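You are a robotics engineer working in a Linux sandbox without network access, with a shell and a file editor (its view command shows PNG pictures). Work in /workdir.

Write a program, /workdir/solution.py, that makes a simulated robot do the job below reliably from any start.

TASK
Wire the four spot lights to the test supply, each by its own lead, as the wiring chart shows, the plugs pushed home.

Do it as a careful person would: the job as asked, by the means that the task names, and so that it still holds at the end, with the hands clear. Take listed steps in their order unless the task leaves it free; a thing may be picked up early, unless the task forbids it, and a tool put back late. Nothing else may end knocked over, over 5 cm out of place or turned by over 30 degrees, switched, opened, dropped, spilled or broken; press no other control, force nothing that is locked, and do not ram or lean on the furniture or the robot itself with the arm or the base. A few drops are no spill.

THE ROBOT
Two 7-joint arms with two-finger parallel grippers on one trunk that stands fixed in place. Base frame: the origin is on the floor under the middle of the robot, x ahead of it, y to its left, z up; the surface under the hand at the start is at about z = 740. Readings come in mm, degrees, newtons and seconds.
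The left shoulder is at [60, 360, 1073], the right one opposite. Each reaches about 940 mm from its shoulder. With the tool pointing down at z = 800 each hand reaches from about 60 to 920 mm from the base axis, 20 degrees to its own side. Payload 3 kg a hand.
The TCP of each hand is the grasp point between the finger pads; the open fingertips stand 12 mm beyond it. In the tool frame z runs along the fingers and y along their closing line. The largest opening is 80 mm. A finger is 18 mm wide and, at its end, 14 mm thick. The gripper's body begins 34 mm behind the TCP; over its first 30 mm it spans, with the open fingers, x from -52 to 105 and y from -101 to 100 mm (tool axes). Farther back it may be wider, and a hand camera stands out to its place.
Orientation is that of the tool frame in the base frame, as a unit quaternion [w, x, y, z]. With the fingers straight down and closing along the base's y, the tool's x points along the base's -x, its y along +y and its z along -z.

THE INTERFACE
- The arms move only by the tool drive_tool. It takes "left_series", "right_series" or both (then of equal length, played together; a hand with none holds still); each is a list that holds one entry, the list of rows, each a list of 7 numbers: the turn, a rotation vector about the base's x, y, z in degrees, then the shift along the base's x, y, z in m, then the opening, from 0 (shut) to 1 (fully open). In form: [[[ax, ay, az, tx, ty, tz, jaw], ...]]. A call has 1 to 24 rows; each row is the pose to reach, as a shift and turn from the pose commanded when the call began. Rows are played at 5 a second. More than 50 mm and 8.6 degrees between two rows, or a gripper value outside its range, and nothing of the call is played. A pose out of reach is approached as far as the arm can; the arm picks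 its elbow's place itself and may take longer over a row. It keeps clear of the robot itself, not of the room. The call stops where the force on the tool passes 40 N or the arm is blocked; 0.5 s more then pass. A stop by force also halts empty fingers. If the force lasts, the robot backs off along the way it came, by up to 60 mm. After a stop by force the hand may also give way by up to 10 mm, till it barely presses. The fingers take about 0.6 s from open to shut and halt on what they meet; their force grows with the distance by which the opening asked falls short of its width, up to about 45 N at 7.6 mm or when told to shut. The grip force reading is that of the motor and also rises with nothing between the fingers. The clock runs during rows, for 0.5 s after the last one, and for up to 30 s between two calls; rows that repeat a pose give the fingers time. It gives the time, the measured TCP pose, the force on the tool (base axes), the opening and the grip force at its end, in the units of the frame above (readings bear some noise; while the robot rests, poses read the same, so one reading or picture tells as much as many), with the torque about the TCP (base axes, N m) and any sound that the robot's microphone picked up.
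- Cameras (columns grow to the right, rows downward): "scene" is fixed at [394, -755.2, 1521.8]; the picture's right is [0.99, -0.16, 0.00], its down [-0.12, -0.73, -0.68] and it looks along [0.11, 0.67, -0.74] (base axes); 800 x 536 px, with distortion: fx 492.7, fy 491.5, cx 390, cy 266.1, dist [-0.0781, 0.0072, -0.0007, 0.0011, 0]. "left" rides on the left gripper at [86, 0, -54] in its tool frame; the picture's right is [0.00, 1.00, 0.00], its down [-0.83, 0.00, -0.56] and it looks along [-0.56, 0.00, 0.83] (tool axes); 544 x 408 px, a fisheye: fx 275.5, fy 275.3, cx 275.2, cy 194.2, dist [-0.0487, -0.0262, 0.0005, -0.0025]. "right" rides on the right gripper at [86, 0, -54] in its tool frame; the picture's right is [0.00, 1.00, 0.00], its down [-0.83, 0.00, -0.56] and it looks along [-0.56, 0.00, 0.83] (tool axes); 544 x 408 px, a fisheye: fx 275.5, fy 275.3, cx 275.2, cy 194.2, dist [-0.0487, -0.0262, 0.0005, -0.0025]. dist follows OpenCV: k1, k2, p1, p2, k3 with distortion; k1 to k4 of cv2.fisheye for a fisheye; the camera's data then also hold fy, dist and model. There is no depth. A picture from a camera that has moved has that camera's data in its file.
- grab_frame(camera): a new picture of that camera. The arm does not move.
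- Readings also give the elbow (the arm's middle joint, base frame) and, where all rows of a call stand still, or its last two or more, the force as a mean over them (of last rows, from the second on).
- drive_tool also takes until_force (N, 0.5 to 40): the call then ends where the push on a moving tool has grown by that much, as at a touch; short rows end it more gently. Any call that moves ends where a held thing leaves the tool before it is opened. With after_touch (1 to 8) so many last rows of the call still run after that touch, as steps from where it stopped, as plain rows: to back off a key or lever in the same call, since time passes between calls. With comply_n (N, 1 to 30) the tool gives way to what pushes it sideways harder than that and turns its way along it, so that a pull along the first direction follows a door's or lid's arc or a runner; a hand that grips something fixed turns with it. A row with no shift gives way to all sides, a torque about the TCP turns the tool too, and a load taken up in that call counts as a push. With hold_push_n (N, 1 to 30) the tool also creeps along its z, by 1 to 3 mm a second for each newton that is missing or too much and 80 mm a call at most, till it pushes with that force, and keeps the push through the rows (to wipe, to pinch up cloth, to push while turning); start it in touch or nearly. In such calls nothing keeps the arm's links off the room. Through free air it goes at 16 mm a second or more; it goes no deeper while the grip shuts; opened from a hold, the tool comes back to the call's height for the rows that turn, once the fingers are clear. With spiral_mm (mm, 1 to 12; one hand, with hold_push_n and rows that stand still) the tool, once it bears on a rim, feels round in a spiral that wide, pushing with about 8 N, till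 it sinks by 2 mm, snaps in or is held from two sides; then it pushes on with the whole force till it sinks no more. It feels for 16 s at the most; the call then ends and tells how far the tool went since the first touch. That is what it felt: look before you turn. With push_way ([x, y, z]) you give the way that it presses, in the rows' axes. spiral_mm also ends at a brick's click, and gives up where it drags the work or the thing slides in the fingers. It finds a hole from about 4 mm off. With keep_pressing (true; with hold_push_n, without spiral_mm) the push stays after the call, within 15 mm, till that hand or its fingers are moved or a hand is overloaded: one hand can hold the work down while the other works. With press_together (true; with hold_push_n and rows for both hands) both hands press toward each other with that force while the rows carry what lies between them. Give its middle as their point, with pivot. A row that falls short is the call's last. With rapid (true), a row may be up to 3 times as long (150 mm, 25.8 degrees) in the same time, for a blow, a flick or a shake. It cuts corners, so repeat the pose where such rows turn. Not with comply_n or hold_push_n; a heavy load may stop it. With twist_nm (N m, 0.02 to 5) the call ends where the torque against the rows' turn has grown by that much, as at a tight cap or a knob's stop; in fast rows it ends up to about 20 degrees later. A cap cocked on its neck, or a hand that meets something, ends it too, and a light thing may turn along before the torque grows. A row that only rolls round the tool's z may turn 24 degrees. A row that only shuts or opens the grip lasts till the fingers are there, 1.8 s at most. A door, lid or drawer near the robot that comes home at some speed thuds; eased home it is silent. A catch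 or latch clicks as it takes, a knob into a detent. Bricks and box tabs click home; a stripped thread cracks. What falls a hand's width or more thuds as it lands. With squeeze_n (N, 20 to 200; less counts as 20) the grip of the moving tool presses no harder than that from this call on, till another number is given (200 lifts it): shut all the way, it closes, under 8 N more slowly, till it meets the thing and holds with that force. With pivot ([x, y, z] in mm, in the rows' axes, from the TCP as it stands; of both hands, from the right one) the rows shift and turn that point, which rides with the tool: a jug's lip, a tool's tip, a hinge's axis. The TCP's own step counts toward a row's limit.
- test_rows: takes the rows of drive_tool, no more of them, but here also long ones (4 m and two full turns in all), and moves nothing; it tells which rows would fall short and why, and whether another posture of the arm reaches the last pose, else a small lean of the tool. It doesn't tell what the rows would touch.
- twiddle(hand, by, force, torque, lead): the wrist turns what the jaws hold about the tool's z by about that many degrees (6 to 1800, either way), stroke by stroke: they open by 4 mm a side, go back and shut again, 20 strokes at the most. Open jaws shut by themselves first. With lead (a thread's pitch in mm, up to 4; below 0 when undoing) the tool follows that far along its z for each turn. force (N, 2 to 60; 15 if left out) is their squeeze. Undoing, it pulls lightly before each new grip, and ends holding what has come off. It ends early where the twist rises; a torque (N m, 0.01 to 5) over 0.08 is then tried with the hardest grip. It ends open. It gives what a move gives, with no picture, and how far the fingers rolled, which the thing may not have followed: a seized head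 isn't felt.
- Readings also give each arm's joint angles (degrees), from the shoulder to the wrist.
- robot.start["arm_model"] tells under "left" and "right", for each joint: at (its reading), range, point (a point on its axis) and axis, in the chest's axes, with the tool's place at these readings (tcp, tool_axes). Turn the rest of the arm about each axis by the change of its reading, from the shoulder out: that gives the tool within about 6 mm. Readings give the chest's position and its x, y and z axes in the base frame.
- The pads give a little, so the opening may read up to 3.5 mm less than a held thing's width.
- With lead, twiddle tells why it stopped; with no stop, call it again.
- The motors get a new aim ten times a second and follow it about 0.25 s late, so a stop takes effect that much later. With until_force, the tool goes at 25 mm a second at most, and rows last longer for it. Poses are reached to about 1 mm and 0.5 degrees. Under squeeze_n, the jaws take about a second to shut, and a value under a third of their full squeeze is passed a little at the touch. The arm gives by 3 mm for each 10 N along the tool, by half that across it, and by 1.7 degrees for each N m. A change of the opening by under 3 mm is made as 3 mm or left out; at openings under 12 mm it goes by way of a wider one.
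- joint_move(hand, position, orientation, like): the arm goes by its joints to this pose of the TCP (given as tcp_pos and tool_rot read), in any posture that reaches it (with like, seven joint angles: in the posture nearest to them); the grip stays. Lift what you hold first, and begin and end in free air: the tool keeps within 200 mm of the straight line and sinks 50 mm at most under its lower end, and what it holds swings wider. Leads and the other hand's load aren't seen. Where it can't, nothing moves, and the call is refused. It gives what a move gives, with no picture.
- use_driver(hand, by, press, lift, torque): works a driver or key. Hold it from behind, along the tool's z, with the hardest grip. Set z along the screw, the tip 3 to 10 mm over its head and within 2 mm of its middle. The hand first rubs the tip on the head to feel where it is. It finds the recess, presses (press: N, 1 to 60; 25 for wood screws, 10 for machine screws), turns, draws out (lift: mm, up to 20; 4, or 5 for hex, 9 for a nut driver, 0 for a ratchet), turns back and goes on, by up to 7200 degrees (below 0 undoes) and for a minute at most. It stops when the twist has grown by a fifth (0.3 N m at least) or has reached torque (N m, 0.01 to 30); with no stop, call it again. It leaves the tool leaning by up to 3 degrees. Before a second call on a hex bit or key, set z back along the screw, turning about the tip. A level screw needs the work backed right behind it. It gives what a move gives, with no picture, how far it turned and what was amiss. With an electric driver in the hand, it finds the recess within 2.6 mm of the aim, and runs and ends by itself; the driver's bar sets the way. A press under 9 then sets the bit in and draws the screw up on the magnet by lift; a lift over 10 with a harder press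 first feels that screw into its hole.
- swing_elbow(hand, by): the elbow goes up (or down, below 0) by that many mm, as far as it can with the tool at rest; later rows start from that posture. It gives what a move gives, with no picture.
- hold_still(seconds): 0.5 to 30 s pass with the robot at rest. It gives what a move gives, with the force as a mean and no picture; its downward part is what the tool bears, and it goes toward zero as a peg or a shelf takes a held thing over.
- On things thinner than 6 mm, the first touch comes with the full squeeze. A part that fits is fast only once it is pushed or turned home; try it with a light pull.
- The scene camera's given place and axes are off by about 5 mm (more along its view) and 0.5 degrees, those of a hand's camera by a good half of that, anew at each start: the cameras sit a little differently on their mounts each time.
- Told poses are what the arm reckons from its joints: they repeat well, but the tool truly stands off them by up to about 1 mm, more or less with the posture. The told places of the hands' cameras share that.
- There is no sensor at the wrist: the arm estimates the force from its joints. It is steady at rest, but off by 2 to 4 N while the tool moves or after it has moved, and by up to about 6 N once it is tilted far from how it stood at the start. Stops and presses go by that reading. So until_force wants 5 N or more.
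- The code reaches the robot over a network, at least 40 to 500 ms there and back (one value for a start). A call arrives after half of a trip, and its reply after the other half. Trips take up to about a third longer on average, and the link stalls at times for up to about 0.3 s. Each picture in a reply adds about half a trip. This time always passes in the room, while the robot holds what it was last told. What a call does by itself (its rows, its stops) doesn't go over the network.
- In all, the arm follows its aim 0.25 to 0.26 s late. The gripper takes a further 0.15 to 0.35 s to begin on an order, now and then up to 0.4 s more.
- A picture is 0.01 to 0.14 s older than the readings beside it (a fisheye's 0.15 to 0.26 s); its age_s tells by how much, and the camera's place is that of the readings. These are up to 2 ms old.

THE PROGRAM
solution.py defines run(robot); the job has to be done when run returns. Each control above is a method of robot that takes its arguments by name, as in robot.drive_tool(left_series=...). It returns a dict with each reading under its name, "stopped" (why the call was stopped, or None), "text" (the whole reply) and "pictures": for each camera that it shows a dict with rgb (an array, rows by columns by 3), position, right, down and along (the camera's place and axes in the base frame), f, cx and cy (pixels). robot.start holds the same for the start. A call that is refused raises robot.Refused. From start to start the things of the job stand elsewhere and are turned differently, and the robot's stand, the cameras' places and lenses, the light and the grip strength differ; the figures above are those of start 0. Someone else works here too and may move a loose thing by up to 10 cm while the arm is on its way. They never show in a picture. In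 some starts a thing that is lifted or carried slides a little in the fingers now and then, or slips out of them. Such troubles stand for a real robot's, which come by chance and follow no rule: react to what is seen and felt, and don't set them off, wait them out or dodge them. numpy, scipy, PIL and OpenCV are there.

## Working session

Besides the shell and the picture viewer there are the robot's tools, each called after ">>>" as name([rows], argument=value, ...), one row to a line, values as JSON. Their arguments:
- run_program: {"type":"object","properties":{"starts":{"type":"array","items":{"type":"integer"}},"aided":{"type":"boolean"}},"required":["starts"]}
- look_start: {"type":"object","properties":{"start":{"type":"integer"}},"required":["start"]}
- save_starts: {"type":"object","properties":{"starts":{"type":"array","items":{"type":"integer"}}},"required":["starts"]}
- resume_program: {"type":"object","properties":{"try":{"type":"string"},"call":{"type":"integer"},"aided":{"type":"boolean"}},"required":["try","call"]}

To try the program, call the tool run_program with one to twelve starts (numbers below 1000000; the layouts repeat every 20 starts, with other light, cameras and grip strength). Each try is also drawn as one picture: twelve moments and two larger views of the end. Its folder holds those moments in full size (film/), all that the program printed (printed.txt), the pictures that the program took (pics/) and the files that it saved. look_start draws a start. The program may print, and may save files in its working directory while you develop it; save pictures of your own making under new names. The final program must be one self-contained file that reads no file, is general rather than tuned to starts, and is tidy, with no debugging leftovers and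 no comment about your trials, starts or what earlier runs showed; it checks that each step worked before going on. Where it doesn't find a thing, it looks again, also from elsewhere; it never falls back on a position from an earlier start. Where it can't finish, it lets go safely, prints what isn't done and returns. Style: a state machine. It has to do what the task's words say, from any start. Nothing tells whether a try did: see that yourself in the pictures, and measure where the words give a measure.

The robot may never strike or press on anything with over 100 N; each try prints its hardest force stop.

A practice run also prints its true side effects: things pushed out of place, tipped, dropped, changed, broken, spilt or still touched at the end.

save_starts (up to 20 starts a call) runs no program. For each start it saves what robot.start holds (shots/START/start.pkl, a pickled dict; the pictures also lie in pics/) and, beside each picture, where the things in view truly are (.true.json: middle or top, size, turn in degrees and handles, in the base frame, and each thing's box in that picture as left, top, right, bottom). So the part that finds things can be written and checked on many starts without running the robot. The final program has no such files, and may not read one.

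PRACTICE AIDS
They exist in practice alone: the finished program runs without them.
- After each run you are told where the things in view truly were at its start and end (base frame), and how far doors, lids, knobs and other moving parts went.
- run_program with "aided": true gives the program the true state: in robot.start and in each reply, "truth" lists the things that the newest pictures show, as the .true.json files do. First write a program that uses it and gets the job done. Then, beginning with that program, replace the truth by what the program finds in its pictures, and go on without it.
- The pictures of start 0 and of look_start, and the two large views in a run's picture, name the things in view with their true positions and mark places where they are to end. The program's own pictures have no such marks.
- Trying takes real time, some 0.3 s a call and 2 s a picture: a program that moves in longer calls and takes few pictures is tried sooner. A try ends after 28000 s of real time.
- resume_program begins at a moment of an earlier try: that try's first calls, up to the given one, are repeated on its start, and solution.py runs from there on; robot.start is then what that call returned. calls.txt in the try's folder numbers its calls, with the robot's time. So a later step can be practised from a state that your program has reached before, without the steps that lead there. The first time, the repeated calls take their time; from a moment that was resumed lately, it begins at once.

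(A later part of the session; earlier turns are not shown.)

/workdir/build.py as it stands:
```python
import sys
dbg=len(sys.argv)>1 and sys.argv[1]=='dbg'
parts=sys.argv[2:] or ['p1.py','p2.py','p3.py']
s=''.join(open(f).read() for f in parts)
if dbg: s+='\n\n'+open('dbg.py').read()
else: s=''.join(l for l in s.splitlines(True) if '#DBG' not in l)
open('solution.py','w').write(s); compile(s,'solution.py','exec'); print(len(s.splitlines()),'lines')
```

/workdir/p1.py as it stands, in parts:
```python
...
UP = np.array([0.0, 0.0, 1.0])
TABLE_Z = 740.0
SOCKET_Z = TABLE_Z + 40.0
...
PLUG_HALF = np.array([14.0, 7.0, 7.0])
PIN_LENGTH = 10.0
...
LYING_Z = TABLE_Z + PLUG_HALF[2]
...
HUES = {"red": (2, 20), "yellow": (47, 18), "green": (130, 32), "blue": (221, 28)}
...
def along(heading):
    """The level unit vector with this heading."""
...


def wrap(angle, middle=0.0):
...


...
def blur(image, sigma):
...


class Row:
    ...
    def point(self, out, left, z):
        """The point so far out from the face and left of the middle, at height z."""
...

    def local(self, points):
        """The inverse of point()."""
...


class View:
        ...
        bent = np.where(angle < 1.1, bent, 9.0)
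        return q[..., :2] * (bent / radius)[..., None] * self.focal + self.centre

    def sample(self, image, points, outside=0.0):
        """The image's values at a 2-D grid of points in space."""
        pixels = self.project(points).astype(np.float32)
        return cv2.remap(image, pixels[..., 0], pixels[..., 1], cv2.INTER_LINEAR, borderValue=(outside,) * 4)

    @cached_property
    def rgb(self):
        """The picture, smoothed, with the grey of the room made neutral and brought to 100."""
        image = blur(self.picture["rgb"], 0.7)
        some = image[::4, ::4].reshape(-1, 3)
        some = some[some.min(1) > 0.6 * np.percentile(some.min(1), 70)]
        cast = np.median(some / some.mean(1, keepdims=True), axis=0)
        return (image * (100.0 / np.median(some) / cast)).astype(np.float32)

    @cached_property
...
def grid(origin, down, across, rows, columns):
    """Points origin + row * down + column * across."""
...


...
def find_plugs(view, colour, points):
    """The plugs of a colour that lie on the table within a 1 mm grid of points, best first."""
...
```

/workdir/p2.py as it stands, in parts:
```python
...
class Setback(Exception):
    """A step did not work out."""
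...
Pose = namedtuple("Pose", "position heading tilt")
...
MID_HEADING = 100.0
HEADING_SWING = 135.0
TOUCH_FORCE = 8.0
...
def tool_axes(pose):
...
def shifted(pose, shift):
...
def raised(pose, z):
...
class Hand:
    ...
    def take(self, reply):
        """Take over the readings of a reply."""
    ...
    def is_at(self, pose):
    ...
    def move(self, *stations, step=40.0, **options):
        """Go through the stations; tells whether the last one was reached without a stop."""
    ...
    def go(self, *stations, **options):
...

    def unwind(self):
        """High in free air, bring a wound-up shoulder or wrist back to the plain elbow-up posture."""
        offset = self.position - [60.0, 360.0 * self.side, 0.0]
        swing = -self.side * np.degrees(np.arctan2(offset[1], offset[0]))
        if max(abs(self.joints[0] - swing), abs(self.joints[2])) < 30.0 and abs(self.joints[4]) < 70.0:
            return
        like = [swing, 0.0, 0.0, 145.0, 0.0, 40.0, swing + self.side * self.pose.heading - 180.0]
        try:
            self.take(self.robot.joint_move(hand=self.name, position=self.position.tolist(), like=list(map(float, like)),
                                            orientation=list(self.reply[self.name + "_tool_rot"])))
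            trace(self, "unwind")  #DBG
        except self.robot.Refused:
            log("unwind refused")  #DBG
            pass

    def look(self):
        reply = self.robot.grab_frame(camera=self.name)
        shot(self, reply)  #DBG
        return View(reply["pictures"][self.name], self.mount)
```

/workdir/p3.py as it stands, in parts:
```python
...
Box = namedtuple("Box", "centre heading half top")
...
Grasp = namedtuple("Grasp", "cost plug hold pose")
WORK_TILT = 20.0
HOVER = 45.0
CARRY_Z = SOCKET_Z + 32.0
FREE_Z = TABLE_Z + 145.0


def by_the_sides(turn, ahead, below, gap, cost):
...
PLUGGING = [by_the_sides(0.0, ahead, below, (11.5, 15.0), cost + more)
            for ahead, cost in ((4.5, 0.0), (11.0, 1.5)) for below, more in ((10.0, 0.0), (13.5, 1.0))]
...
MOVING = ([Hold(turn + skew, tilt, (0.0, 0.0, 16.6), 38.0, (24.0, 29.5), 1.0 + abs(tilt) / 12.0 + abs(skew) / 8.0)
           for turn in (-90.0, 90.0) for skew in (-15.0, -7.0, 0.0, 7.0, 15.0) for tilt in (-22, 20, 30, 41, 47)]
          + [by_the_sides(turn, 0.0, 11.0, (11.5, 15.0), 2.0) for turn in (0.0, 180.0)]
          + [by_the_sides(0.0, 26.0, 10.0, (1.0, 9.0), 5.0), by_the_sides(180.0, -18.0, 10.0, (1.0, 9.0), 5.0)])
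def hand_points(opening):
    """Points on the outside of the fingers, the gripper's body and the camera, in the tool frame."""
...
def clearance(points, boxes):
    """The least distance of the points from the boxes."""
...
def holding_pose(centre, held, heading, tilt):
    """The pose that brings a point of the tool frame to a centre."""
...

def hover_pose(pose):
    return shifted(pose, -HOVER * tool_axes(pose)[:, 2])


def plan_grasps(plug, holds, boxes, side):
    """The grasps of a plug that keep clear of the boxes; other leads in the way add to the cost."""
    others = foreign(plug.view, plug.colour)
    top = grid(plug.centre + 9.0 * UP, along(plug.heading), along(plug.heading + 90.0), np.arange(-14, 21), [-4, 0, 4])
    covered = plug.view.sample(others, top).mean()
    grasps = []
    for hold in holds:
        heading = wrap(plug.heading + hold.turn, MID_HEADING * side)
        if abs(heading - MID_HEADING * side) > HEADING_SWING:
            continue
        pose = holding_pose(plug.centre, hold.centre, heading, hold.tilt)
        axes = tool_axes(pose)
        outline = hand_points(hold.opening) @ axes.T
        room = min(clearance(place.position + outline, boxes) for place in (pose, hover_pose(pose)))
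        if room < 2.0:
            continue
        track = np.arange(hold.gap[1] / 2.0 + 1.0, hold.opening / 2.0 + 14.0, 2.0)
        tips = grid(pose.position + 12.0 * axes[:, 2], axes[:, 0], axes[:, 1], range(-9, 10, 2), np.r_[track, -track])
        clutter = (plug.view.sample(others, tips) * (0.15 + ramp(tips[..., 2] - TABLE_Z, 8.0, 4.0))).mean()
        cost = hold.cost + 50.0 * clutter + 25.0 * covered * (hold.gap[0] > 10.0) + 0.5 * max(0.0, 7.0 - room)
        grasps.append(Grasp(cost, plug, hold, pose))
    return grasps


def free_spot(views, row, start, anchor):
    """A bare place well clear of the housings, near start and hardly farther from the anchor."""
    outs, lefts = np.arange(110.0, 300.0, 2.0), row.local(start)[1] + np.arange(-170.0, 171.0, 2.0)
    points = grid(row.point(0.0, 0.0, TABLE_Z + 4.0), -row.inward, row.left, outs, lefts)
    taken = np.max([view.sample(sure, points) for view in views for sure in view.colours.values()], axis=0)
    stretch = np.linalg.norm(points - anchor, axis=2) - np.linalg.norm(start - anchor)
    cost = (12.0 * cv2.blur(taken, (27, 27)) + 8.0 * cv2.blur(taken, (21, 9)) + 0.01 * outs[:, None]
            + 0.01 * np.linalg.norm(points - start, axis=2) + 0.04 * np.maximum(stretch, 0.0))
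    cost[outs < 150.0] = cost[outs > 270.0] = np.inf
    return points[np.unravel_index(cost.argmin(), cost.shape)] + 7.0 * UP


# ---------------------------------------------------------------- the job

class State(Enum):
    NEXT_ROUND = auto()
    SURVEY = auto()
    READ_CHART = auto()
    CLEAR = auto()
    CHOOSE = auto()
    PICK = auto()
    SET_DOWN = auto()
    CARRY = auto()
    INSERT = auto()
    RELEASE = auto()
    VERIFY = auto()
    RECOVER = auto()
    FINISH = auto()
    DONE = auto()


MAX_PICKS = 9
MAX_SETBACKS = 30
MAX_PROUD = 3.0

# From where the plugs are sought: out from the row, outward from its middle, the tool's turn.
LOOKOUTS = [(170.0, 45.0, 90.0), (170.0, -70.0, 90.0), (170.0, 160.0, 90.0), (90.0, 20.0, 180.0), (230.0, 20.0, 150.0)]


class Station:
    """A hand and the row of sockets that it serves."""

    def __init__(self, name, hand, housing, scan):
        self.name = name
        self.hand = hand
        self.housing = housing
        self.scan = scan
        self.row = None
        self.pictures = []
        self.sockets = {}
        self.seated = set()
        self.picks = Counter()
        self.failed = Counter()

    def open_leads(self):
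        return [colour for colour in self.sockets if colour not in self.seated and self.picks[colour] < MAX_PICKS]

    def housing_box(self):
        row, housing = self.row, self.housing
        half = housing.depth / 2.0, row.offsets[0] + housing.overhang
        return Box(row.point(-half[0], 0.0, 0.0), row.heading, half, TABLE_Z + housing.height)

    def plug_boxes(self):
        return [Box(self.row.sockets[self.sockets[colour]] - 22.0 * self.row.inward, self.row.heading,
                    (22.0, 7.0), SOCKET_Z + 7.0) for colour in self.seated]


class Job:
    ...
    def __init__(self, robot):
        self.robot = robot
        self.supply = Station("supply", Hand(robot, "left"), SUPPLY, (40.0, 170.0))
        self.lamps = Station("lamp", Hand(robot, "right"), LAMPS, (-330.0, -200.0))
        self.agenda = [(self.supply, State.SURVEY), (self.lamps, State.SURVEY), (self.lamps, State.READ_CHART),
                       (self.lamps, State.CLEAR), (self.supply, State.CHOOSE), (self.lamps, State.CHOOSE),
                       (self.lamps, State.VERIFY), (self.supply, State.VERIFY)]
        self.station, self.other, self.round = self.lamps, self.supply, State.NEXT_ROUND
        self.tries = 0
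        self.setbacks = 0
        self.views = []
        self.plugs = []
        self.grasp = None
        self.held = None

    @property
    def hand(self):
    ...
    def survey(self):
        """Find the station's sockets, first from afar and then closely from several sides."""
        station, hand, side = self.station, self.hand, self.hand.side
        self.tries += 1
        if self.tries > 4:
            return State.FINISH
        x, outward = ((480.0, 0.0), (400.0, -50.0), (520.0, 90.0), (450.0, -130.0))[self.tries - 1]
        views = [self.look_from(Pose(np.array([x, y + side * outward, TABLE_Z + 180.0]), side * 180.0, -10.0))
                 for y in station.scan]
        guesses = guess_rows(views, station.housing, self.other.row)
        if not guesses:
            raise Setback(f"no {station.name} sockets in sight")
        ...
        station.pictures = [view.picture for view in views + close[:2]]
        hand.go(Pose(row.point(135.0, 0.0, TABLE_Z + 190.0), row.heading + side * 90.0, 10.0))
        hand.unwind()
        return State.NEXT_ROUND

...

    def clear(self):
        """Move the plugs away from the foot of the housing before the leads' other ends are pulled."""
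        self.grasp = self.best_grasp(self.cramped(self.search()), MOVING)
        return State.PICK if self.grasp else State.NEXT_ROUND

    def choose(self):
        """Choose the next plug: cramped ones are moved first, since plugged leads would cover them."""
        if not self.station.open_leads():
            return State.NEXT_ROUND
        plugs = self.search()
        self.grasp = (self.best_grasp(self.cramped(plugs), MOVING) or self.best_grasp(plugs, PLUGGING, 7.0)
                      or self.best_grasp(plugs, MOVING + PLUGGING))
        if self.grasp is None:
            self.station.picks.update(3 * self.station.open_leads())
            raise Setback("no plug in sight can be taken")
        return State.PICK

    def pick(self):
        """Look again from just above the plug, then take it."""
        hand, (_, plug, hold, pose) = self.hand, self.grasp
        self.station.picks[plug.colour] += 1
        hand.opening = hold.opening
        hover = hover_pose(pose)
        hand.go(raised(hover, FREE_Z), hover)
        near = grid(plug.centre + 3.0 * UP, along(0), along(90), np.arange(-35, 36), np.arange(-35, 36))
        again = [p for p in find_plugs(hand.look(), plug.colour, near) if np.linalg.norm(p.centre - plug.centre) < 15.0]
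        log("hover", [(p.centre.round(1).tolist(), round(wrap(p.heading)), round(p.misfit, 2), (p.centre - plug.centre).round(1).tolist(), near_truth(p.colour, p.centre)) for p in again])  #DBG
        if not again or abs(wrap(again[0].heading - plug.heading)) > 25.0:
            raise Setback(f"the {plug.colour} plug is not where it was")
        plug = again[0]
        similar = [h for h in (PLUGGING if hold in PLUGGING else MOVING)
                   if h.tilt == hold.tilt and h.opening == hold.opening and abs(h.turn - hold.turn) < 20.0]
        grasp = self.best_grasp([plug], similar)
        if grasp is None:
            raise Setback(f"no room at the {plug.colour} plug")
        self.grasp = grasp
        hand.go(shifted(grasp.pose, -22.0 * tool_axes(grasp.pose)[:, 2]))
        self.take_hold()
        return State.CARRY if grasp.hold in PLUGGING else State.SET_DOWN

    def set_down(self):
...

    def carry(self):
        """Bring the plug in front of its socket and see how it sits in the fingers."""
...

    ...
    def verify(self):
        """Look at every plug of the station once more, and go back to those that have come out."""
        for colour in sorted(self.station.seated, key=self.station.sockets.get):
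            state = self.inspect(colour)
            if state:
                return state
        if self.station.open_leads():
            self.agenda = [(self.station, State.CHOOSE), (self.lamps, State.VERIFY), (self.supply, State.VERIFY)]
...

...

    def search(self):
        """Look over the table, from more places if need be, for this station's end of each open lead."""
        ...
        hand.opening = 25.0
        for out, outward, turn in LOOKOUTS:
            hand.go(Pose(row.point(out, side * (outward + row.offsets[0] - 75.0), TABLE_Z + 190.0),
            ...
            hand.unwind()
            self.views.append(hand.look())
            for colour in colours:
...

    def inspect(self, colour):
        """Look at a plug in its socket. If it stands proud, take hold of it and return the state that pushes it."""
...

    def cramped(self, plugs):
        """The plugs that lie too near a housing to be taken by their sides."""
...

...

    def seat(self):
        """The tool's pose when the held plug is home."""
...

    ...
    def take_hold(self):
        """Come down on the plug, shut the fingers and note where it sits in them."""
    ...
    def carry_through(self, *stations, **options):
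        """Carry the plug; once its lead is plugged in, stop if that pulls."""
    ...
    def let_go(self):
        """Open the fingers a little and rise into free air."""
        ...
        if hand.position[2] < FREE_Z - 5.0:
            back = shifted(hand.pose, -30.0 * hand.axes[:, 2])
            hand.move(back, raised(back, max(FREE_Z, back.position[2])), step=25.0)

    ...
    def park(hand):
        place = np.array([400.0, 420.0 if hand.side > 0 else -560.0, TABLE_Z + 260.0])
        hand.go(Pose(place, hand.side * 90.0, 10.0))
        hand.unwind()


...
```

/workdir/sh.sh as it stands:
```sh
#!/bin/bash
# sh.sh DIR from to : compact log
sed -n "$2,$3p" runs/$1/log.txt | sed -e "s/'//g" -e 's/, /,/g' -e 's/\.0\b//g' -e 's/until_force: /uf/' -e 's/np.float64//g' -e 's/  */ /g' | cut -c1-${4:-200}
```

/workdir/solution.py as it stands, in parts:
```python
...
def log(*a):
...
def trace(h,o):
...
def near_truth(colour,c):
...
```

```bash
cd /workdir && python3 - <<'E'
def sub(s,a,b):
    assert s.count(a)==1,(s.count(a),a)
    return s.replace(a,b)
def between(s,a,b,new):
    i=s.index(a); j=s.index(b,i); return s[:i]+new+s[j:]
s=open('p1.py').read()
s=sub(s,'''    @cached_property
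    def rgb(self):''','''    def shows(self, points):
        """Whether each point of a grid is in the picture and ahead of the fingers."""
        q = (points - self.origin) @ self.axes
        return (self.sample(np.ones_like(self.grey), points) > 0.5) & (q[..., 1] < 0.27 * q[..., 2])

    @cached_property
    def rgb(self):''')
open('p1.py','w').write(s)

s=open('p2.py').read()
s=between(s,'    def unwind(self):','    def look(self):','''    def travel(self, pose):
        """Go to a pose high in free air and arrive in the plain elbow-up posture.

        With the fingers leaning along the forearm the wrist may flip over; only a move by the joints undoes that.
        """
        offset = pose.position - [60.0, 360.0 * self.side, 0.0]
        swing = -self.side * np.degrees(np.arctan2(offset[1], offset[0]))
        plain = np.array([swing, 0.0, 0.0, 145.0, 0.0, 40.0, swing + self.side * pose.heading - 180.0])
        if self.joints[5] < 8.0 or abs(self.joints[4]) > 100.0:
            self.move(self.pose._replace(position=pose.position))
        elif self.move(pose) and (abs(self.joints - plain)[[0, 2, 4]] < [35.0, 35.0, 70.0]).all():
            return
        if self.reply["stopped"] and "force" in self.reply["stopped"]:
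            raise Setback(f"the {self.name} hand met something")
        turn = np.roll(Rotation.from_matrix(tool_axes(pose)).as_quat(), 1)
        self.take(self.robot.joint_move(hand=self.name, position=pose.position.tolist(),
                                        orientation=turn.tolist(), like=plain.tolist()))
        trace(self, "joint_move")  #DBG
        if not self.is_at(pose):
            self.go(pose)

''')
open('p2.py','w').write(s)

s=open('p3.py').read()
s=sub(s,'FREE_Z = TABLE_Z + 145.0\n','FREE_Z = TABLE_Z + 145.0\nHIGH_Z = TABLE_Z + 205.0\n')
s=between(s,'def hover_pose(pose):','def plan_grasps','''def backed(pose, distance):
    """The pose drawn back along the fingers."""
    return shifted(pose, -distance * tool_axes(pose)[:, 2])


def room_at(pose, opening, boxes):
    """The hand's least distance from the boxes on its way in to a pose."""
    outline = hand_points(opening) @ tool_axes(pose).T
    return clearance(np.vstack([backed(pose, back).position + outline for back in (0.0, 10.0, HOVER)]), boxes)


''')
s=sub(s,'''        axes = tool_axes(pose)
        outline = hand_points(hold.opening) @ axes.T
        room = min(clearance(place.position + outline, boxes) for place in (pose, hover_pose(pose)))
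''','''        axes = tool_axes(pose)
        room = room_at(pose, hold.opening, boxes)
''')
s=sub(s,'''        cost = hold.cost + 50.0 * clutter + 25.0 * covered * (hold.gap[0] > 10.0) + 0.5 * max(0.0, 7.0 - room)
        grasps.append(Grasp(cost, plug, hold, pose))''','''        cost = hold.cost + 50.0 * clutter + 25.0 * covered * (hold.gap[0] > 10.0) + 0.6 * max(0.0, 7.0 - room)
        grasps.append(Grasp(cost + axes[0, 2], plug, hold, pose))''')
s=between(s,'def free_spot(','# ---------------------------------------------------------------- the job','''def free_spots(views, row, start, anchor):
    """Places for a plug, best first: bare, near the row and the start, and hardly farther from the anchor."""
    outs, lefts = np.arange(70.0, 330.0, 2.0), row.local(start)[1] + np.arange(-170.0, 171.0, 2.0)
    points = grid(row.point(0.0, 0.0, TABLE_Z + 4.0), -row.inward, row.left, outs, lefts)
    taken = np.max([view.sample(sure, points) for view in views for sure in view.colours.values()], axis=0)
    taken[np.linalg.norm(points - start, axis=2) < 16.0] = 0.0
    taken += 0.15 * ~np.any([view.shows(points) for view in views], axis=0)
    stretch = np.linalg.norm(points - anchor, axis=2) - np.linalg.norm(start - anchor)
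    cost = (12.0 * cv2.blur(taken, (27, 29)) + 12.0 * cv2.blur(taken, (25, 11)) + 0.006 * outs[:, None]
            + 0.008 * np.linalg.norm(points - start, axis=2) + 0.015 * np.maximum(stretch, 0.0))
    usable = np.flatnonzero((outs > 120.0) & (outs < 290.0))[::3]
    return points[usable, ::3].reshape(-1, 3)[np.argsort(cost[usable, ::3], axis=None)] + 7.0 * UP


''')
s=sub(s,'    PICK = auto()\n','    APPROACH = auto()\n    GRASP = auto()\n')
s=sub(s,'MAX_PICKS = 9','MAX_PICKS = 12')
s=sub(s,'MAX_PROUD = 3.0','MAX_PROUD = 2.3')
s=between(s,'LOOKOUTS = ','\n\n\nclass Station','LOOKOUTS = [(170.0, 0.0, 90.0), (170.0, -110.0, 90.0), (170.0, 110.0, 90.0), (90.0, 0.0, 180.0), (230.0, 0.0, 150.0)]')
s=sub(s,'''self.row.sockets[self.sockets[colour]] - 22.0 * self.row.inward, self.row.heading,
                    (22.0, 7.0), SOCKET_Z + 7.0)''','''self.row.sockets[self.sockets[colour]] - 17.0 * self.row.inward, self.row.heading,
                    (17.0, 7.0), SOCKET_Z + 7.0)''')
s=sub(s,'''        self.grasp = None
        self.held = None

    @property''','''        self.laid = None
        self.plan = None
        self.held = None

    @property''')
s=s.replace('self.grasp','self.plan')
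s=sub(s,'''        hand.go(Pose(row.point(135.0, 0.0, TABLE_Z + 190.0), row.heading + side * 90.0, 10.0))
        hand.unwind()
''','''        hand.travel(Pose(row.point(135.0, 0.0, HIGH_Z), row.heading + side * 90.0, 10.0))
''')
s=between(s,'    def clear(self):','    def carry(self):','''    def clear(self):
        """Move plugs away from the foot of the lamps, where their leads could push them into a gap."""
        plugs = [plug for plug in self.search() if self.row.local(plug.centre)[0] < 35.0]
        self.plan = self.best_grasp(plugs, MOVING)
        return State.APPROACH if self.plan else State.NEXT_ROUND

    def choose(self):
        """Choose the plug just laid down, or else the one nearest the sockets, whose lead sweeps over no other."""
        row, colours = self.row, self.station.open_leads()
        if not colours:
            return State.NEXT_ROUND
        plugs = sorted(self.search(), key=lambda plug: (plug.colour != self.laid, row.local(plug.centre)[0]))
        grasps = [grasp for grasp in map(self.grasp_for, plugs) if grasp]
        if not grasps:
            self.station.picks.update(3 * colours)
            raise Setback("no plug in sight can be taken")
        self.plan = min(grasps, key=lambda grasp: max(grasp.cost, 12.0))
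        if self.plan.hold in PLUGGING:
            socket = row.sockets[self.station.sockets[self.plan.plug.colour]]
            beneath = [plug for plug in plugs if row.local(plug.centre)[0] < 100.0 and plug.colour != self.plan.plug.colour
                       and self.hand.side * (plug.centre - socket) @ row.left < 25.0]
            self.plan = self.best_grasp(beneath, MOVING, 15.0) or self.plan
        return State.APPROACH

    def approach(self):
        """Hover over the plug, look again and plan anew; hover again if that asks for another hold."""
        hand, planned, colour = self.hand, self.plan, self.plan.plug.colour
        self.station.picks[colour] += 1
        hand.opening = planned.hold.opening
        hover = backed(planned.pose, HOVER)
        hand.go(*([raised(hand.pose, FREE_Z)] if hand.position[2] < FREE_Z - 5.0 else []), raised(hover, FREE_Z), hover)
        view = hand.look()
        near = grid(planned.plug.centre + 3.0 * UP, along(0), along(90), np.arange(-60, 61), np.arange(-60, 61))
        seen = [plug for name in HUES for plug in find_plugs(view, name, near) if self.row.local(plug.centre)[0] > 4.0]
        self.plugs = seen + [plug for plug in self.plugs if plug.colour not in {p.colour for p in seen}]
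        again = [plug for plug in seen if plug.colour == colour and np.linalg.norm(plug.centre - planned.plug.centre) < 30.0]
        log("hover", [(p.centre.round(1).tolist(), round(wrap(p.heading)), round(p.misfit, 2), (p.centre - planned.plug.centre).round(1).tolist(), near_truth(p.colour, p.centre)) for p in again])  #DBG
        if not again:
            raise Setback(f"the {colour} plug is not where it was")
        self.plan = self.grasp_for(again[0], planned.hold in PLUGGING) or planned
        if self.plan is planned:
            raise Setback(f"no room at the {colour} plug")
        hold, pose = self.plan.hold, self.plan.pose
        if (hold.tilt, hold.opening) == (planned.hold.tilt, planned.hold.opening) and abs(pose.heading - hover.heading) < 30.0:
            hand.go(backed(pose, 24.0))
            return State.GRASP
        if self.station.picks[colour] >= MAX_PICKS:
            raise Setback(f"no steady plan for the {colour} plug")
        return State.APPROACH

    def grasp(self):
        self.take_hold()
        return State.CARRY if self.plan.hold in PLUGGING else State.SET_DOWN

    def set_down(self):
        """Lay the held plug on a free spot, pointing to the hand's own side."""
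        hand, row, (_, plug, hold, _), side = self.hand, self.row, self.plan, self.hand.side
        heading = wrap(row.heading + side * 95.0 + hold.turn, MID_HEADING * side)
        heading = np.clip(heading, MID_HEADING * side - HEADING_SWING, MID_HEADING * side + HEADING_SWING)
        boxes = self.fixed_boxes()
        for spot in free_spots(self.views, row, plug.centre, self.other.row.point(100.0, 0.0, TABLE_Z)):
            down = holding_pose(spot, self.held, heading, hold.tilt if hold.turn % 180.0 == 0.0 else 0.0)
            later = holding_pose(spot - 4.0 * UP, PLUGGING[0].centre, row.heading + side * 100.0, WORK_TILT)
            if min(room_at(down, hold.opening, boxes), room_at(later, PLUGGING[0].opening, boxes)) > 12.0:
                break
        log("spot", np.round(row.local(spot)).tolist())  #DBG
        lift = max(hand.position[2], down.position[2] + 30.0)
        self.carry_through(raised(hand.pose, lift), raised(down, lift))
        hand.move(down, step=10.0, until_force=TOUCH_FORCE)
        self.let_go()
        self.laid = plug.colour
        return self.round

''')
s=sub(s,'''        colour = self.plan.plug.colour
        self.station.seated.add(colour)
        self.let_go()
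        return self.inspect(colour) or self.round
''','''        self.station.seated.add(self.plan.plug.colour)
        self.let_go()
        return self.round
''')
s=sub(s,'''        for colour in sorted(self.station.seated, key=self.station.sockets.get):
            state = self.inspect(colour)
            if state:
                return state
''','''        self.hand.travel(self.lookout(*LOOKOUTS[0]))
        for colour in sorted(self.station.seated, key=self.station.sockets.get):
            state = self.inspect(colour)
            if state:
                return state
''')
s=sub(s,'''    def search(self):''','''    def lookout(self, out, outward, turn):
        row, side = self.row, self.hand.side
        place = row.point(out, side * (outward + row.offsets[0] - 75.0), HIGH_Z)
        return Pose(place, row.heading + side * turn, WORK_TILT if turn < 120.0 else 0.0)

    def search(self):''')
s=between(s,'        for out, outward, turn in LOOKOUTS:','            self.views.append','''        for place in LOOKOUTS:
            hand.travel(self.lookout(*place))
''')
s=sub(s,'''        hand.go(raised(hover_pose(self.plan.pose), FREE_Z), hover_pose(self.plan.pose))
''','''        hover = backed(self.plan.pose, HOVER)
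        hand.go(raised(hover, FREE_Z), hover)
''')
s=between(s,'    def cramped(self, plugs):','    def seat(self):','''    def fixed_boxes(self):
        return [box for station in (self.supply, self.lamps) for box in (station.housing_box(), *station.plug_boxes())]

    def best_grasp(self, plugs, holds, limit=np.inf):
        """The easiest grasp, preferring the hand's present attitude and holds that have not failed."""
        now, reach, grasps = self.hand.pose, (PLUG_HALF[0] + PIN_LENGTH, PLUG_HALF[1]), []
        for plug in plugs:
            loose = [Box(other.centre, other.heading, reach, LYING_Z + PLUG_HALF[2])
                     for other in self.plugs if other.colour != plug.colour]
            for grasp in plan_grasps(plug, holds, self.fixed_boxes() + loose, self.hand.side):
                change = abs(grasp.pose.heading - now.heading) + 3.0 * abs(grasp.pose.tilt - now.tilt)
                dislike = 2.5 * self.station.failed[plug.colour, grasp.hold] + change / (60.0 if self.plan else 300.0)
                grasps.append(grasp._replace(cost=grasp.cost + dislike))
        best = min((grasp for grasp in grasps if grasp.cost < limit), key=lambda grasp: grasp.cost, default=None)
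        if best and self.plan: log("plan", best.plug.colour, "cost %.1f" % best.cost, best.hold.turn, best.hold.tilt, np.round(best.hold.centre).tolist())  #DBG
        return best

    def grasp_for(self, plug, to_plug_in=True):
        """A grasp to plug the plug in with, if there is a good one, else one to move it first."""
        if not to_plug_in:
            return self.best_grasp([plug], MOVING)
        return self.best_grasp([plug], PLUGGING, 6.0) or self.best_grasp([plug], MOVING + PLUGGING)

''')
s=sub(s,'''            back = shifted(hand.pose, -30.0 * hand.axes[:, 2])
''','''            back = backed(hand.pose, 30.0)
''')
s=sub(s,'''        hand.go(Pose(place, hand.side * 90.0, 10.0))
        hand.unwind()
''','''        hand.travel(Pose(place, hand.side * 90.0, 10.0))
''')
open('p3.py','w').write(s)
E
python3 build.py dbg && python3 -m pyflakes solution.py 2>/dev/null | head; grep -n "hover_pose\|unwind\|State.PICK" p2.py p3.py
```

```text
1086 lines
```

>>> run_program(starts=[64,67,55,59,48,57], aided=true)

```text
start 64: the program ran to its end; ended at 536 s after 265 calls; force stops 0; side effects: none; picture: runs/012_start64/film.png
truly, at the start (base frame, mm): red lead middle [444.0, -206.0, 743.0]; red plug middle [417.0, 34.0, 747.0], turned 16.0 degrees; red plug middle [471.0, -445.0, 747.0], turned 16.0 degrees; blue lead middle [535.0, -85.0, 744.0]; blue plug middle [540.0, 140.0, 747.0], turned 0.0 degrees; blue plug middle [530.0, -309.0, 747.0], turned -87.0 degrees; yellow lead middle [389.0, -71.0, 743.0]; yellow plug middle [386.0, 170.0, 747.0], turned 8.0 degrees; yellow plug middle [391.0, -312.0, 747.0], turned 10.0 degrees; green lead middle [523.0, -217.0, 744.0]; green plug middle [528.0, 5.0, 747.0], turned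 -87.0 degrees; green plug middle [526.0, -442.0, 747.0], turned 8.0 degrees; wiring chart middle [805.0, -52.0, 908.0], turned -97.0 degrees; green stick lamp middle [544.0, 361.0, 803.0], turned -170.0 degrees; red stick lamp middle [480.0, 361.0, 803.0], turned -130.0 degrees; bowl guard middle [520.0, -620.0, 759.0], turned -90.0 degrees
truly, at the end (base frame, mm): red lead middle [515.0, -56.0, 768.0]; red plug middle [560.0, 159.0, 780.0], turned -71.0 degrees; red plug middle [561.0, -279.0, 780.0], turned 144.0 degrees; blue lead middle [459.0, -27.0, 758.0]; blue plug middle [561.0, 110.0, 780.0], turned 78.0 degrees; blue plug middle [561.0, -115.0, 780.0], turned -38.0 degrees; yellow lead middle [504.0, -147.0, 774.0]; yellow plug middle [561.0, 60.0, 780.0], turned -34.0 degrees; yellow plug middle [561.0, -361.0, 780.0], turned -150.0 degrees; green lead middle [470.0, -114.0, 770.0]; green plug middle [560.0, 10.0, 780.0], turned 6.0 degrees; green plug middle [561.0, -197.0, 780.0], turned 39.0 degrees; guard nut middle [355.0, -605.0, 746.0], turned -90.0 degrees; fan motor middle [340.0, -700.0, 797.0], turned -82.0 degrees; bowl guard middle [520.0, -620.0, 759.0], turned -90.0 degrees
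All four lamps are wired as the chart shows.

start 67: the program ran to its end; ended at 413 s after 231 calls; force stops 0; side effects: none; picture: runs/012_start67/film.png
truly, at the start (base frame, mm): red lead middle [370.0, -268.0, 744.0]; red plug middle [363.0, -31.0, 747.0], turned -83.0 degrees; red plug middle [370.0, -506.0, 747.0], turned -24.0 degrees; blue lead middle [451.0, -168.0, 743.0]; blue plug middle [393.0, 53.0, 747.0], turned 32.0 degrees; blue plug middle [509.0, -389.0, 747.0], turned 34.0 degrees; yellow lead middle [291.0, -155.0, 743.0]; yellow plug middle [274.0, 85.0, 747.0], turned 12.0 degrees; yellow plug middle [309.0, -395.0, 747.0], turned 13.0 degrees; green lead middle [385.0, -139.0, 743.0]; green plug middle [355.0, 86.0, 747.0], turned -57.0 degrees; green plug middle [413.0, -367.0, 747.0], turned 57.0 degrees; green stick lamp middle [416.0, 261.0, 803.0], turned 30.0 degrees; red stick lamp middle [480.0, 261.0, 803.0], turned -130.0 degrees; green stick lamp middle [544.0, 261.0, 803.0], turned -170.0 degrees; red stick lamp middle [416.0, 325.0, 803.0], turned 150.0 degrees
truly, at the end (base frame, mm): red lead middle [508.0, -155.0, 775.0]; red plug middle [560.0, 58.0, 780.0], turned -80.0 degrees; red plug middle [561.0, -378.0, 780.0], turned -66.0 degrees; blue lead middle [454.0, -109.0, 756.0]; blue plug middle [561.0, 10.0, 780.0], turned 27.0 degrees; blue plug middle [560.0, -215.0, 780.0], turned 10.0 degrees; yellow lead middle [397.0, -175.0, 751.0]; yellow plug middle [561.0, -40.0, 780.0], turned -46.0 degrees; yellow plug middle [342.0, -397.0, 747.0], turned 130.0 degrees; green lead middle [450.0, -193.0, 758.0]; green plug middle [561.0, -90.0, 780.0], turned 36.0 degrees; green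 plug middle [561.0, -297.0, 780.0], turned -5.0 degrees; green stick lamp middle [416.0, 389.0, 803.0], turned -50.0 degrees; green stick lamp middle [480.0, 389.0, 803.0], turned 110.0 degrees; red stick lamp middle [416.0, 325.0, 803.0], turned 150.0 degrees; red stick lamp middle [480.0, 325.0, 803.0], turned -90.0 degrees
approach: the right hand did not get through
approach: the right hand did not get through
approach: the right hand did not get through
approach: the right hand did not get through
approach: the right hand did not get through
approach: the right hand did not get through
approach: the right hand did not get through
approach: the right hand did not get through
approach: the right hand did not get through
approach: the right hand did not get through
approach: the right hand did not get through
Not plugged in: the yellow lead at the lamp

start 55: the program ran to its end; ended at 461 s after 254 calls; force stops 0; side effects: none; picture: runs/012_start55/film.png
truly, at the start (base frame, mm): red lead middle [382.0, -150.0, 743.0]; red plug middle [369.0, 90.0, 747.0], turned 12.0 degrees; red plug middle [395.0, -391.0, 747.0], turned 13.0 degrees; blue lead middle [547.0, -184.0, 743.0]; blue plug middle [553.0, 43.0, 747.0], turned 18.0 degrees; blue plug middle [567.0, -414.0, 747.0], turned 69.0 degrees; yellow lead middle [329.0, -169.0, 743.0]; yellow plug middle [309.0, 71.0, 747.0], turned 12.0 degrees; yellow plug middle [350.0, -409.0, 747.0], turned 14.0 degrees; green lead middle [494.0, -26.0, 743.0]; green plug middle [460.0, 200.0, 747.0], turned 27.0 degrees; green plug middle [528.0, -253.0, 747.0], turned 25.0 degrees; green stick lamp middle [544.0, 361.0, 803.0], turned -170.0 degrees; red stick lamp middle [480.0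, 361.0, 803.0], turned -130.0 degrees; wiring chart middle [783.0, -25.0, 908.0], turned -95.0 degrees; green stick lamp middle [416.0, 361.0, 803.0], turned 30.0 degrees
truly, at the end (base frame, mm): red lead middle [505.0, -57.0, 772.0]; red plug middle [560.0, 159.0, 780.0], turned -83.0 degrees; red plug middle [561.0, -278.0, 780.0], turned -175.0 degrees; blue lead middle [452.0, 17.0, 754.0]; blue plug middle [560.0, 110.0, 780.0], turned -116.0 degrees; blue plug middle [561.0, -115.0, 780.0], turned -117.0 degrees; yellow lead middle [500.0, -146.0, 774.0]; yellow plug middle [561.0, 60.0, 780.0], turned -59.0 degrees; yellow plug middle [561.0, -361.0, 779.0], turned -162.0 degrees; green lead middle [478.0, -110.0, 761.0]; green plug middle [561.0, 10.0, 780.0], turned -3.0 degrees; green plug middle [561.0, -197.0, 780.0], turned -131.0 degrees; red stick lamp middle [416.0, 425.0, 803.0], turned 150.0 degrees; green stick lamp middle [416.0, 361.0, 803.0], turned 30.0 degrees; red stick lamp middle [480.0, 425.0, 803.0], turned -90.0 degrees; red stick lamp middle [480.0, 361.0, 803.0], turned -130.0 degrees
approach: the blue plug is not where it was
approach: the blue plug is not where it was
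All four lamps are wired as the chart shows.

start 59: the program ran to its end; ended at 422 s after 202 calls; force stops 0; side effects: none; picture: runs/012_start59/film.png
truly, at the start (base frame, mm): red lead middle [359.0, -38.0, 743.0]; red plug middle [349.0, 199.0, 747.0], turned -158.0 degrees; red plug middle [370.0, -276.0, 747.0], turned -26.0 degrees; blue lead middle [515.0, 78.0, 743.0]; blue plug middle [466.0, 301.0, 747.0], turned 30.0 degrees; blue plug middle [565.0, -146.0, 747.0], turned 32.0 degrees; yellow lead middle [363.0, 28.0, 744.0]; yellow plug middle [391.0, 260.0, 747.0], turned -68.0 degrees; yellow plug middle [336.0, -206.0, 747.0], turned -172.0 degrees; green lead middle [421.0, -40.0, 743.0]; green plug middle [418.0, 189.0, 747.0], turned 21.0 degrees; green plug middle [425.0, -268.0, 747.0], turned 19.0 degrees; wiring chart middle [794.0, -22.0, 908.0], turned -100.0 degrees; green stick lamp middle [544.0, 461.0, 803.0], turned -170.0 degrees; red stick lamp middle [480.0, 461.0, 803.0], turned -130.0 degrees; green stick lamp middle [416.0, 461.0, 803.0], turned 30.0 degrees
truly, at the end (base frame, mm): red lead middle [508.0, 44.0, 775.0]; red plug middle [560.0, 258.0, 780.0], turned 88.0 degrees; blue lead middle [454.0, 94.0, 756.0]; blue plug middle [561.0, 210.0, 780.0], turned 42.0 degrees; blue plug middle [561.0, -15.0, 780.0], turned -121.0 degrees; yellow lead middle [503.0, -46.0, 774.0]; yellow plug middle [561.0, 160.0, 780.0], turned 78.0 degrees; green lead middle [451.0, 2.0, 755.0]; green plug middle [561.0, 110.0, 780.0], turned -56.0 degrees; green plug middle [560.0, -97.0, 779.0], turned -173.0 degrees; green stick lamp middle [416.0, 461.0, 803.0], turned 30.0 degrees; red stick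 lamp middle [480.0, 461.0, 803.0], turned -130.0 degrees; fan motor middle [340.0, -600.0, 797.0], turned -82.0 degrees; green stick lamp middle [544.0, 461.0, 803.0], turned -170.0 degrees; red stick lamp middle [544.0, 525.0, 803.0], turned -10.0 degrees; guard nut middle [355.0, -505.0, 746.0], turned -90.0 degrees
approach: the yellow plug is not where it was
All four lamps are wired as the chart shows.

start 48: the program ran to its end; ended at 442 s after 237 calls; force stops 0; side effects: none; picture: runs/012_start48/film.png
truly, at the start (base frame, mm): red lead middle [333.0, -133.0, 743.0]; red plug middle [282.0, 103.0, 747.0], turned 21.0 degrees; red plug middle [383.0, -368.0, 747.0], turned 22.0 degrees; blue lead middle [496.0, -200.0, 743.0]; blue plug middle [501.0, 29.0, 747.0], turned 16.0 degrees; blue plug middle [491.0, -429.0, 747.0], turned 18.0 degrees; yellow lead middle [396.0, -306.0, 743.0]; yellow plug middle [411.0, -65.0, 747.0], turned 12.0 degrees; yellow plug middle [378.0, -545.0, 747.0], turned 9.0 degrees; green lead middle [544.0, -257.0, 743.0]; green plug middle [558.0, -29.0, 747.0], turned 13.0 degrees; green plug middle [529.0, -485.0, 747.0], turned 11.0 degrees; green stick lamp middle [544.0, 261.0, 803.0], turned -170.0 degrees; wiring chart middle [823.0, -196.0, 908.0], turned -89.0 degrees; red stick lamp middle [480.0, 261.0, 803.0], turned -130.0 degrees; green stick lamp middle [416.0, 261.0, 803.0], turned 30.0 degrees
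truly, at the end (base frame, mm): red lead middle [511.0, -156.0, 777.0]; red plug middle [560.0, 59.0, 780.0], turned -83.0 degrees; red plug middle [561.0, -379.0, 780.0], turned -135.0 degrees; blue lead middle [455.0, -113.0, 757.0]; blue plug middle [561.0, 10.0, 780.0], turned 35.0 degrees; blue plug middle [561.0, -215.0, 780.0], turned -149.0 degrees; yellow lead middle [498.0, -241.0, 771.0]; yellow plug middle [561.0, -40.0, 780.0], turned 56.0 degrees; yellow plug middle [561.0, -460.0, 780.0], turned -157.0 degrees; green lead middle [459.0, -210.0, 755.0]; green plug middle [561.0, -90.0, 780.0], turned 21.0 degrees; green plug middle [561.0, -297.0, 780.0], turned 108.0 degrees; green stick lamp middle [416.0, 389.0, 803.0], turned -50.0 degrees; red stick lamp middle [416.0, 325.0, 803.0], turned 150.0 degrees; red stick lamp middle [480.0, 325.0, 803.0], turned -90.0 degrees; green stick lamp middle [416.0, 261.0, 803.0], turned 30.0 degrees
approach: the green plug is not where it was
approach: the green plug is not where it was
set_down: the blue plug could not be carried
set_down: the blue plug could not be carried
set_down: the blue plug could not be carried
All four lamps are wired as the chart shows.

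start 57: the program ran to its end; ended at 429 s after 232 calls; force stops 0; side effects: none; picture: runs/012_start57/film.png
truly, at the start (base frame, mm): red lead middle [524.0, -213.0, 743.0]; red plug middle [469.0, 22.0, 747.0], turned 22.0 degrees; red plug middle [578.0, -447.0, 747.0], turned 23.0 degrees; blue lead middle [609.0, -31.0, 743.0]; blue plug middle [586.0, 197.0, 747.0], turned 25.0 degrees; blue plug middle [633.0, -258.0, 747.0], turned 20.0 degrees; yellow lead middle [444.0, -188.0, 743.0]; yellow plug middle [389.0, 46.0, 747.0], turned 21.0 degrees; yellow plug middle [500.0, -423.0, 747.0], turned 22.0 degrees; green lead middle [620.0, -142.0, 743.0]; green plug middle [637.0, 88.0, 747.0], turned 61.0 degrees; green plug middle [657.0, -369.0, 747.0], turned 54.0 degrees; green stick lamp middle [516.0, 361.0, 803.0], turned 30.0 degrees; red stick lamp middle [580.0, 361.0, 803.0], turned -130.0 degrees; green stick lamp middle [644.0, 361.0, 803.0], turned -170.0 degrees; red stick lamp middle [516.0, 425.0, 803.0], turned 150.0 degrees
truly, at the end (base frame, mm): red lead middle [609.0, -56.0, 773.0]; red plug middle [660.0, 159.0, 780.0], turned -84.0 degrees; red plug middle [661.0, -279.0, 780.0], turned -96.0 degrees; blue lead middle [555.0, -10.0, 756.0]; blue plug middle [661.0, 110.0, 780.0], turned 177.0 degrees; blue plug middle [661.0, -115.0, 780.0], turned -127.0 degrees; yellow lead middle [601.0, -146.0, 774.0]; yellow plug middle [661.0, 60.0, 780.0], turned 88.0 degrees; yellow plug middle [661.0, -361.0, 780.0], turned 174.0 degrees; green lead middle [546.0, -97.0, 758.0]; green plug middle [661.0, 10.0, 780.0], turned -120.0 degrees; green plug middle [661.0, -197.0, 780.0], turned 140.0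 degrees; guard nut middle [455.0, -605.0, 746.0], turned -90.0 degrees; red stick lamp middle [580.0, 425.0, 803.0], turned -90.0 degrees; green stick lamp middle [580.0, 489.0, 803.0], turned 110.0 degrees; fan motor middle [440.0, -700.0, 797.0], turned -82.0 degrees
grasp: the green plug is not properly between the fingers
All four lamps are wired as the chart shows.
```

```bash
cd /workdir && cat > sb.sh <<'E'
#!/bin/bash
# sb.sh DIR k before after width: context of k-th setback
n=$(grep -n '^!!' runs/$1/log.txt | sed -n "$2p" | cut -d: -f1); echo "--- $1 #$2 line $n"; ./sh.sh $1 $((n-$3)) $((n+${4:-0})) ${5:-220}
E
chmod +x sb.sh; ./sb.sh 012_start67 1 7; ./sb.sh 012_start67 2 3;  ./sb.sh 012_start55 1 7; ./sb.sh 012_start55 2 7; ./sb.sh 012_start59 1 7; ./sb.sh 012_start48 1 7; ./sb.sh 012_start48 3 14 22; ./sb.sh 012_start57 1 10
```

```text
--- 012_start67 #1 line 255
== CHOOSE lamp None
 .r t279 [404.9,-385.4,945.7] h-0.3 t20 F [0,0,-1] g 25.1 j [20,-33,-39,174,-48,19,-153] 
 .r t282 [404.5,-385,945.2] h-90.1 t20.1 F [1,-1,0] g 25.1 j [-13,-23,16,163,-21,42,-71] joint_move 
 shot 40 right
found [(yellow,[267,-56],-92,0.16,T[1.2,-2,0])]
== APPROACH lamp yellow
 .r t285 [322.8,-375.8,893.3] h-91.5 t20 F [2,0,-2] g 25.1 j [49,-41,-53,174,-65,60,-36] 
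!! SETBACK in APPROACH the right hand did not get through
--- 012_start67 #2 line 264
found [(yellow,[267,-55],-92,0.16,T[1.4,-2.2,0])]
== APPROACH lamp yellow
 .r t293 [322.6,-374.6,893.7] h-91.7 t19.9 F [1,0,0] g 25.1 j [49,-41,-53,174,-64,60,-36] 
!! SETBACK in APPROACH the right hand did not get through
--- 012_start55 #1 line 84
 .l t88 [405.2,84.4,945.2] h90.5 t20.3 F [1,1,-1] g 24.7 j [7,0,36,136,-17,59,-35] joint_move 
 shot 19 left
found [(red,[206,4],92,0.15,T[0.1,1.6,0]),(blue,[20,-59],99,0.18,T[-2.8,3.3,0]),(yellow,[268,-15],95,0.15,T[1.7,2,0]),(green,[114,115],96,0.15,T[-1.1,0.2,0]),(green,[47,-334],-85,0.28,T[-1.2,-3.4,0])]
== APPROACH supply blue
 .l t93 [533.6,22.3,804.9] h8.8 t19.7 F [1,0,-2] g 37.7 j [10,33,25,122,-68,27,-81] 
 shot 20 left
hover []
!! SETBACK in APPROACH the blue plug is not where it was
--- 012_start55 #2 line 95
 .l t99 [405.2,83.9,945] h90.3 t20.1 F [0,-1,-3] g 24.7 j [9,0,34,137,-17,58,-35] 
 shot 21 left
found [(red,[206,5],92,0.15,T[0.1,0.8,0]),(blue,[21,-58],98,0.18,T[-2.5,2.5,0]),(yellow,[268,-14],95,0.15,T[1.6,1.2,0]),(green,[113,116],96,0.15,T[-1.3,-0.2,0]),(green,[48,-336],-84,0.25,T[-0.5,-1.7,0])]
== APPROACH supply blue
 .l t104 [534.2,25.7,805.2] h1.2 t20 F [0,1,-1] g 37.7 j [8,32,25,123,-71,24,-86] 
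 shot 22 left
hover []
!! SETBACK in APPROACH the blue plug is not where it was
--- 012_start59 #1 line 256
 .r t310 [405.2,-186.3,945.8] h-90.2 t20.1 F [1,-2,-1] g 25.2 j [5,-11,28,149,-14,53,-48] 
 shot 41 right
found [(red,[213,8],-97,0.17,T[-1.3,-0.8,0]),(yellow,[199,287],-46,0.34,T[184.1,10.7,33])]
== APPROACH lamp yellow
 .r t314 [363.6,164.1,799.1] h-45.9 t20.1 F [1,-2,0] g 25.2 j [34,43,33,105,-52,57,-36] 
 shot 42 right
hover []
!! SETBACK in APPROACH the yellow plug is not where it was
--- 012_start48 #1 line 64
 .l t69 [405.3,-16.5,944.4] h90.4 t20.2 F [-1,-1,0] g 25.5 j [18,14,34,121,-22,66,-25] 
 shot 17 left
found [(red,[293,119],102,0.16,T[0.3,-0.2,0]),(blue,[75,46],87,0.16,T[0.6,-1.6,0]),(yellow,[164,-49],84,0.18,T[0,-0.7,0]),(green,[17,-12],82,0.17,T[0,-1.7,0])]
== APPROACH supply green
 .l t75 [536.4,-26.5,805.3] h-0.9 t20 F [0,-1,-1] g 38.4 j [12,37,27,117,-68,28,-88] 
 shot 18 left
hover []
!! SETBACK in APPROACH the green plug is not where it was
--- 012_start48 #3 line 237
 shot 38 right
found [(red,[193,-7],-95,0.17,T[-1.7,-1.6,0]),(blue,[89,-53],-78,0.15,T[-1.3,-0.6,0]),(yellow,[186,-106],-84,0.15,T[-1.2,-1,0]),(green,[46,-133],-81,0.16,T[-0.5,-0,0])]
== APPROACH lamp blue
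 .r t235 [465.8,-395.4,805.1] h12.4 t19.7 F [3,0,-1] g 38.4 j [140,-18,-148,162,7,-17,-210] 
 shot 39 right
hover [([484.7,-391.2,747],-80,0.13,[-1.6,-0.8,0],T[0.3,0.2,0])]
plan blue cost 3.1 90 20 [0,0,17]
 .r t237 [470.8,-393.5,785.1] h9.9 t19.9 F [2,0,2] g 38.4 j [148,-23,-154,160,10,-21,-210] 
== GRASP lamp blue
 .r t238 [479,-392.3,763.1] h10 t20.3 F [2,1,1] g 38.4 j [151,-29,-157,158,10,-24,-210] {uf8} 
 .r t240 [478.9,-392.6,763.2] h10 t20.3 F [1,0,1] g 27 j [151,-29,-157,158,10,-24,-210] 
== SET_DOWN lamp blue
spot [128,-50,751]
 .r t242 [466.8,-388.1,797.7] h4.2 t12.8 F [3,0,-1] g 27 j [164,-16,-164,159,20,-8,-206] {uf14} 
!! SETBACK in SET_DOWN the blue plug could not be carried
== RECOVER lamp blue
 .r t245 [441.6,-388.2,798.1] h4.3 t12.8 F [1,-2,-1] g 27 j [158,-14,-160,164,18,-10,-205] {uf14} 
== SET_DOWN lamp blue
spot [128,-50,751]
 .r t246 [441,-388.8,798.8] h2.7 t11 F [1,0,0] g 27 j [163,-13,-164,163,21,-7,-205] {uf14} 
!! SETBACK in SET_DOWN the blue plug could not be carried
== RECOVER lamp blue
 .r t249 [417,-388.8,798.7] h2.7 t10.9 F [0,-2,0] g 27 j [161,-12,-161,167,20,-9,-204] {uf14} 
== SET_DOWN lamp blue
spot [128,-50,751]
 .r t250 [423.2,-389.3,797.6] h1 t8.6 F [1,0,2] g 27 j [163,-11,-164,165,21,-5,-204] {uf14} 
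!! SETBACK in SET_DOWN the blue plug could not be carried
== RECOVER lamp blue
 .r t252 [423.1,-389.2,797.6] h1 t8.7 F [1,0,2] g 37.6 j [163,-11,-164,165,21,-5,-204] 
 .r t254 [418.4,-389.8,884.9] h0.9 t8.8 F [2,1,-2] g 37.6 j [155,12,-154,168,21,15,-201] 
== CHOOSE lamp None
 .r t257 [405.7,-384.8,945.6] h-90.3 t20.4 F [1,0,0] g 24.7 j [124,47,-111,162,33,46,-110] 
 .r t262 [405.8,-385.5,944.7] h-90.1 t19.8 F [-1,0,2] g 24.7 j [-13,-23,16,163,-21,42,-72] joint_move 
 shot 40 right
found [(red,[193,-8],-96,0.17,T[-1.6,-1.2,0]),(blue,[127,-45],-85,0.14,T[-1.2,-0.2,0]),(yellow,[186,-107],-84,0.15,T[-1.2,-0.2,0]),(green,[46,-133],-75,0.16,T[-1.5,-0.3,0])]
== APPROACH lamp blue
 .r t264 [446.9,-362.5,799.7] h-84.7 t20.4 F [0,0,1] g 24.7 j [-18,13,18,152,-62,28,-37] 
--- 012_start57 #1 line 292
found [(yellow,[194,-99],-89,0.15,T[1,1.3,0]),(green,[176,-104],-103,0.14,T[0.7,1.7,0])]
== APPROACH lamp green
 .r t308 [540.4,-340.7,793.2] h-178 t41.2 F [2,-1,2] g 38.4 j [-11,39,14,106,-8,77,7] 
 shot 44 right
hover [([498.4,-341.4,747],-103,0.12,[-0.9,0.3,0],T[1.6,1.4,0])]
plan green cost 5.7 -75 41 [0,0,17]
 .r t311 [524.5,-340.4,777.8] h-177.4 t40.8 F [3,0,1] g 38.4 j [-12,39,14,110,-9,74,6] 
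== GRASP lamp green
 .r t313 [509.9,-340.4,760] h-177.4 t41 F [4,1,3] g 38.4 j [-11,40,14,112,-9,71,7] {uf8} 
 .r t314 [510.6,-340.4,760.1] h-177.6 t41 F [4,0,3] g 0 j [-11,40,14,112,-9,71,7] 
!! SETBACK in GRASP the green plug is not properly between the fingers
```

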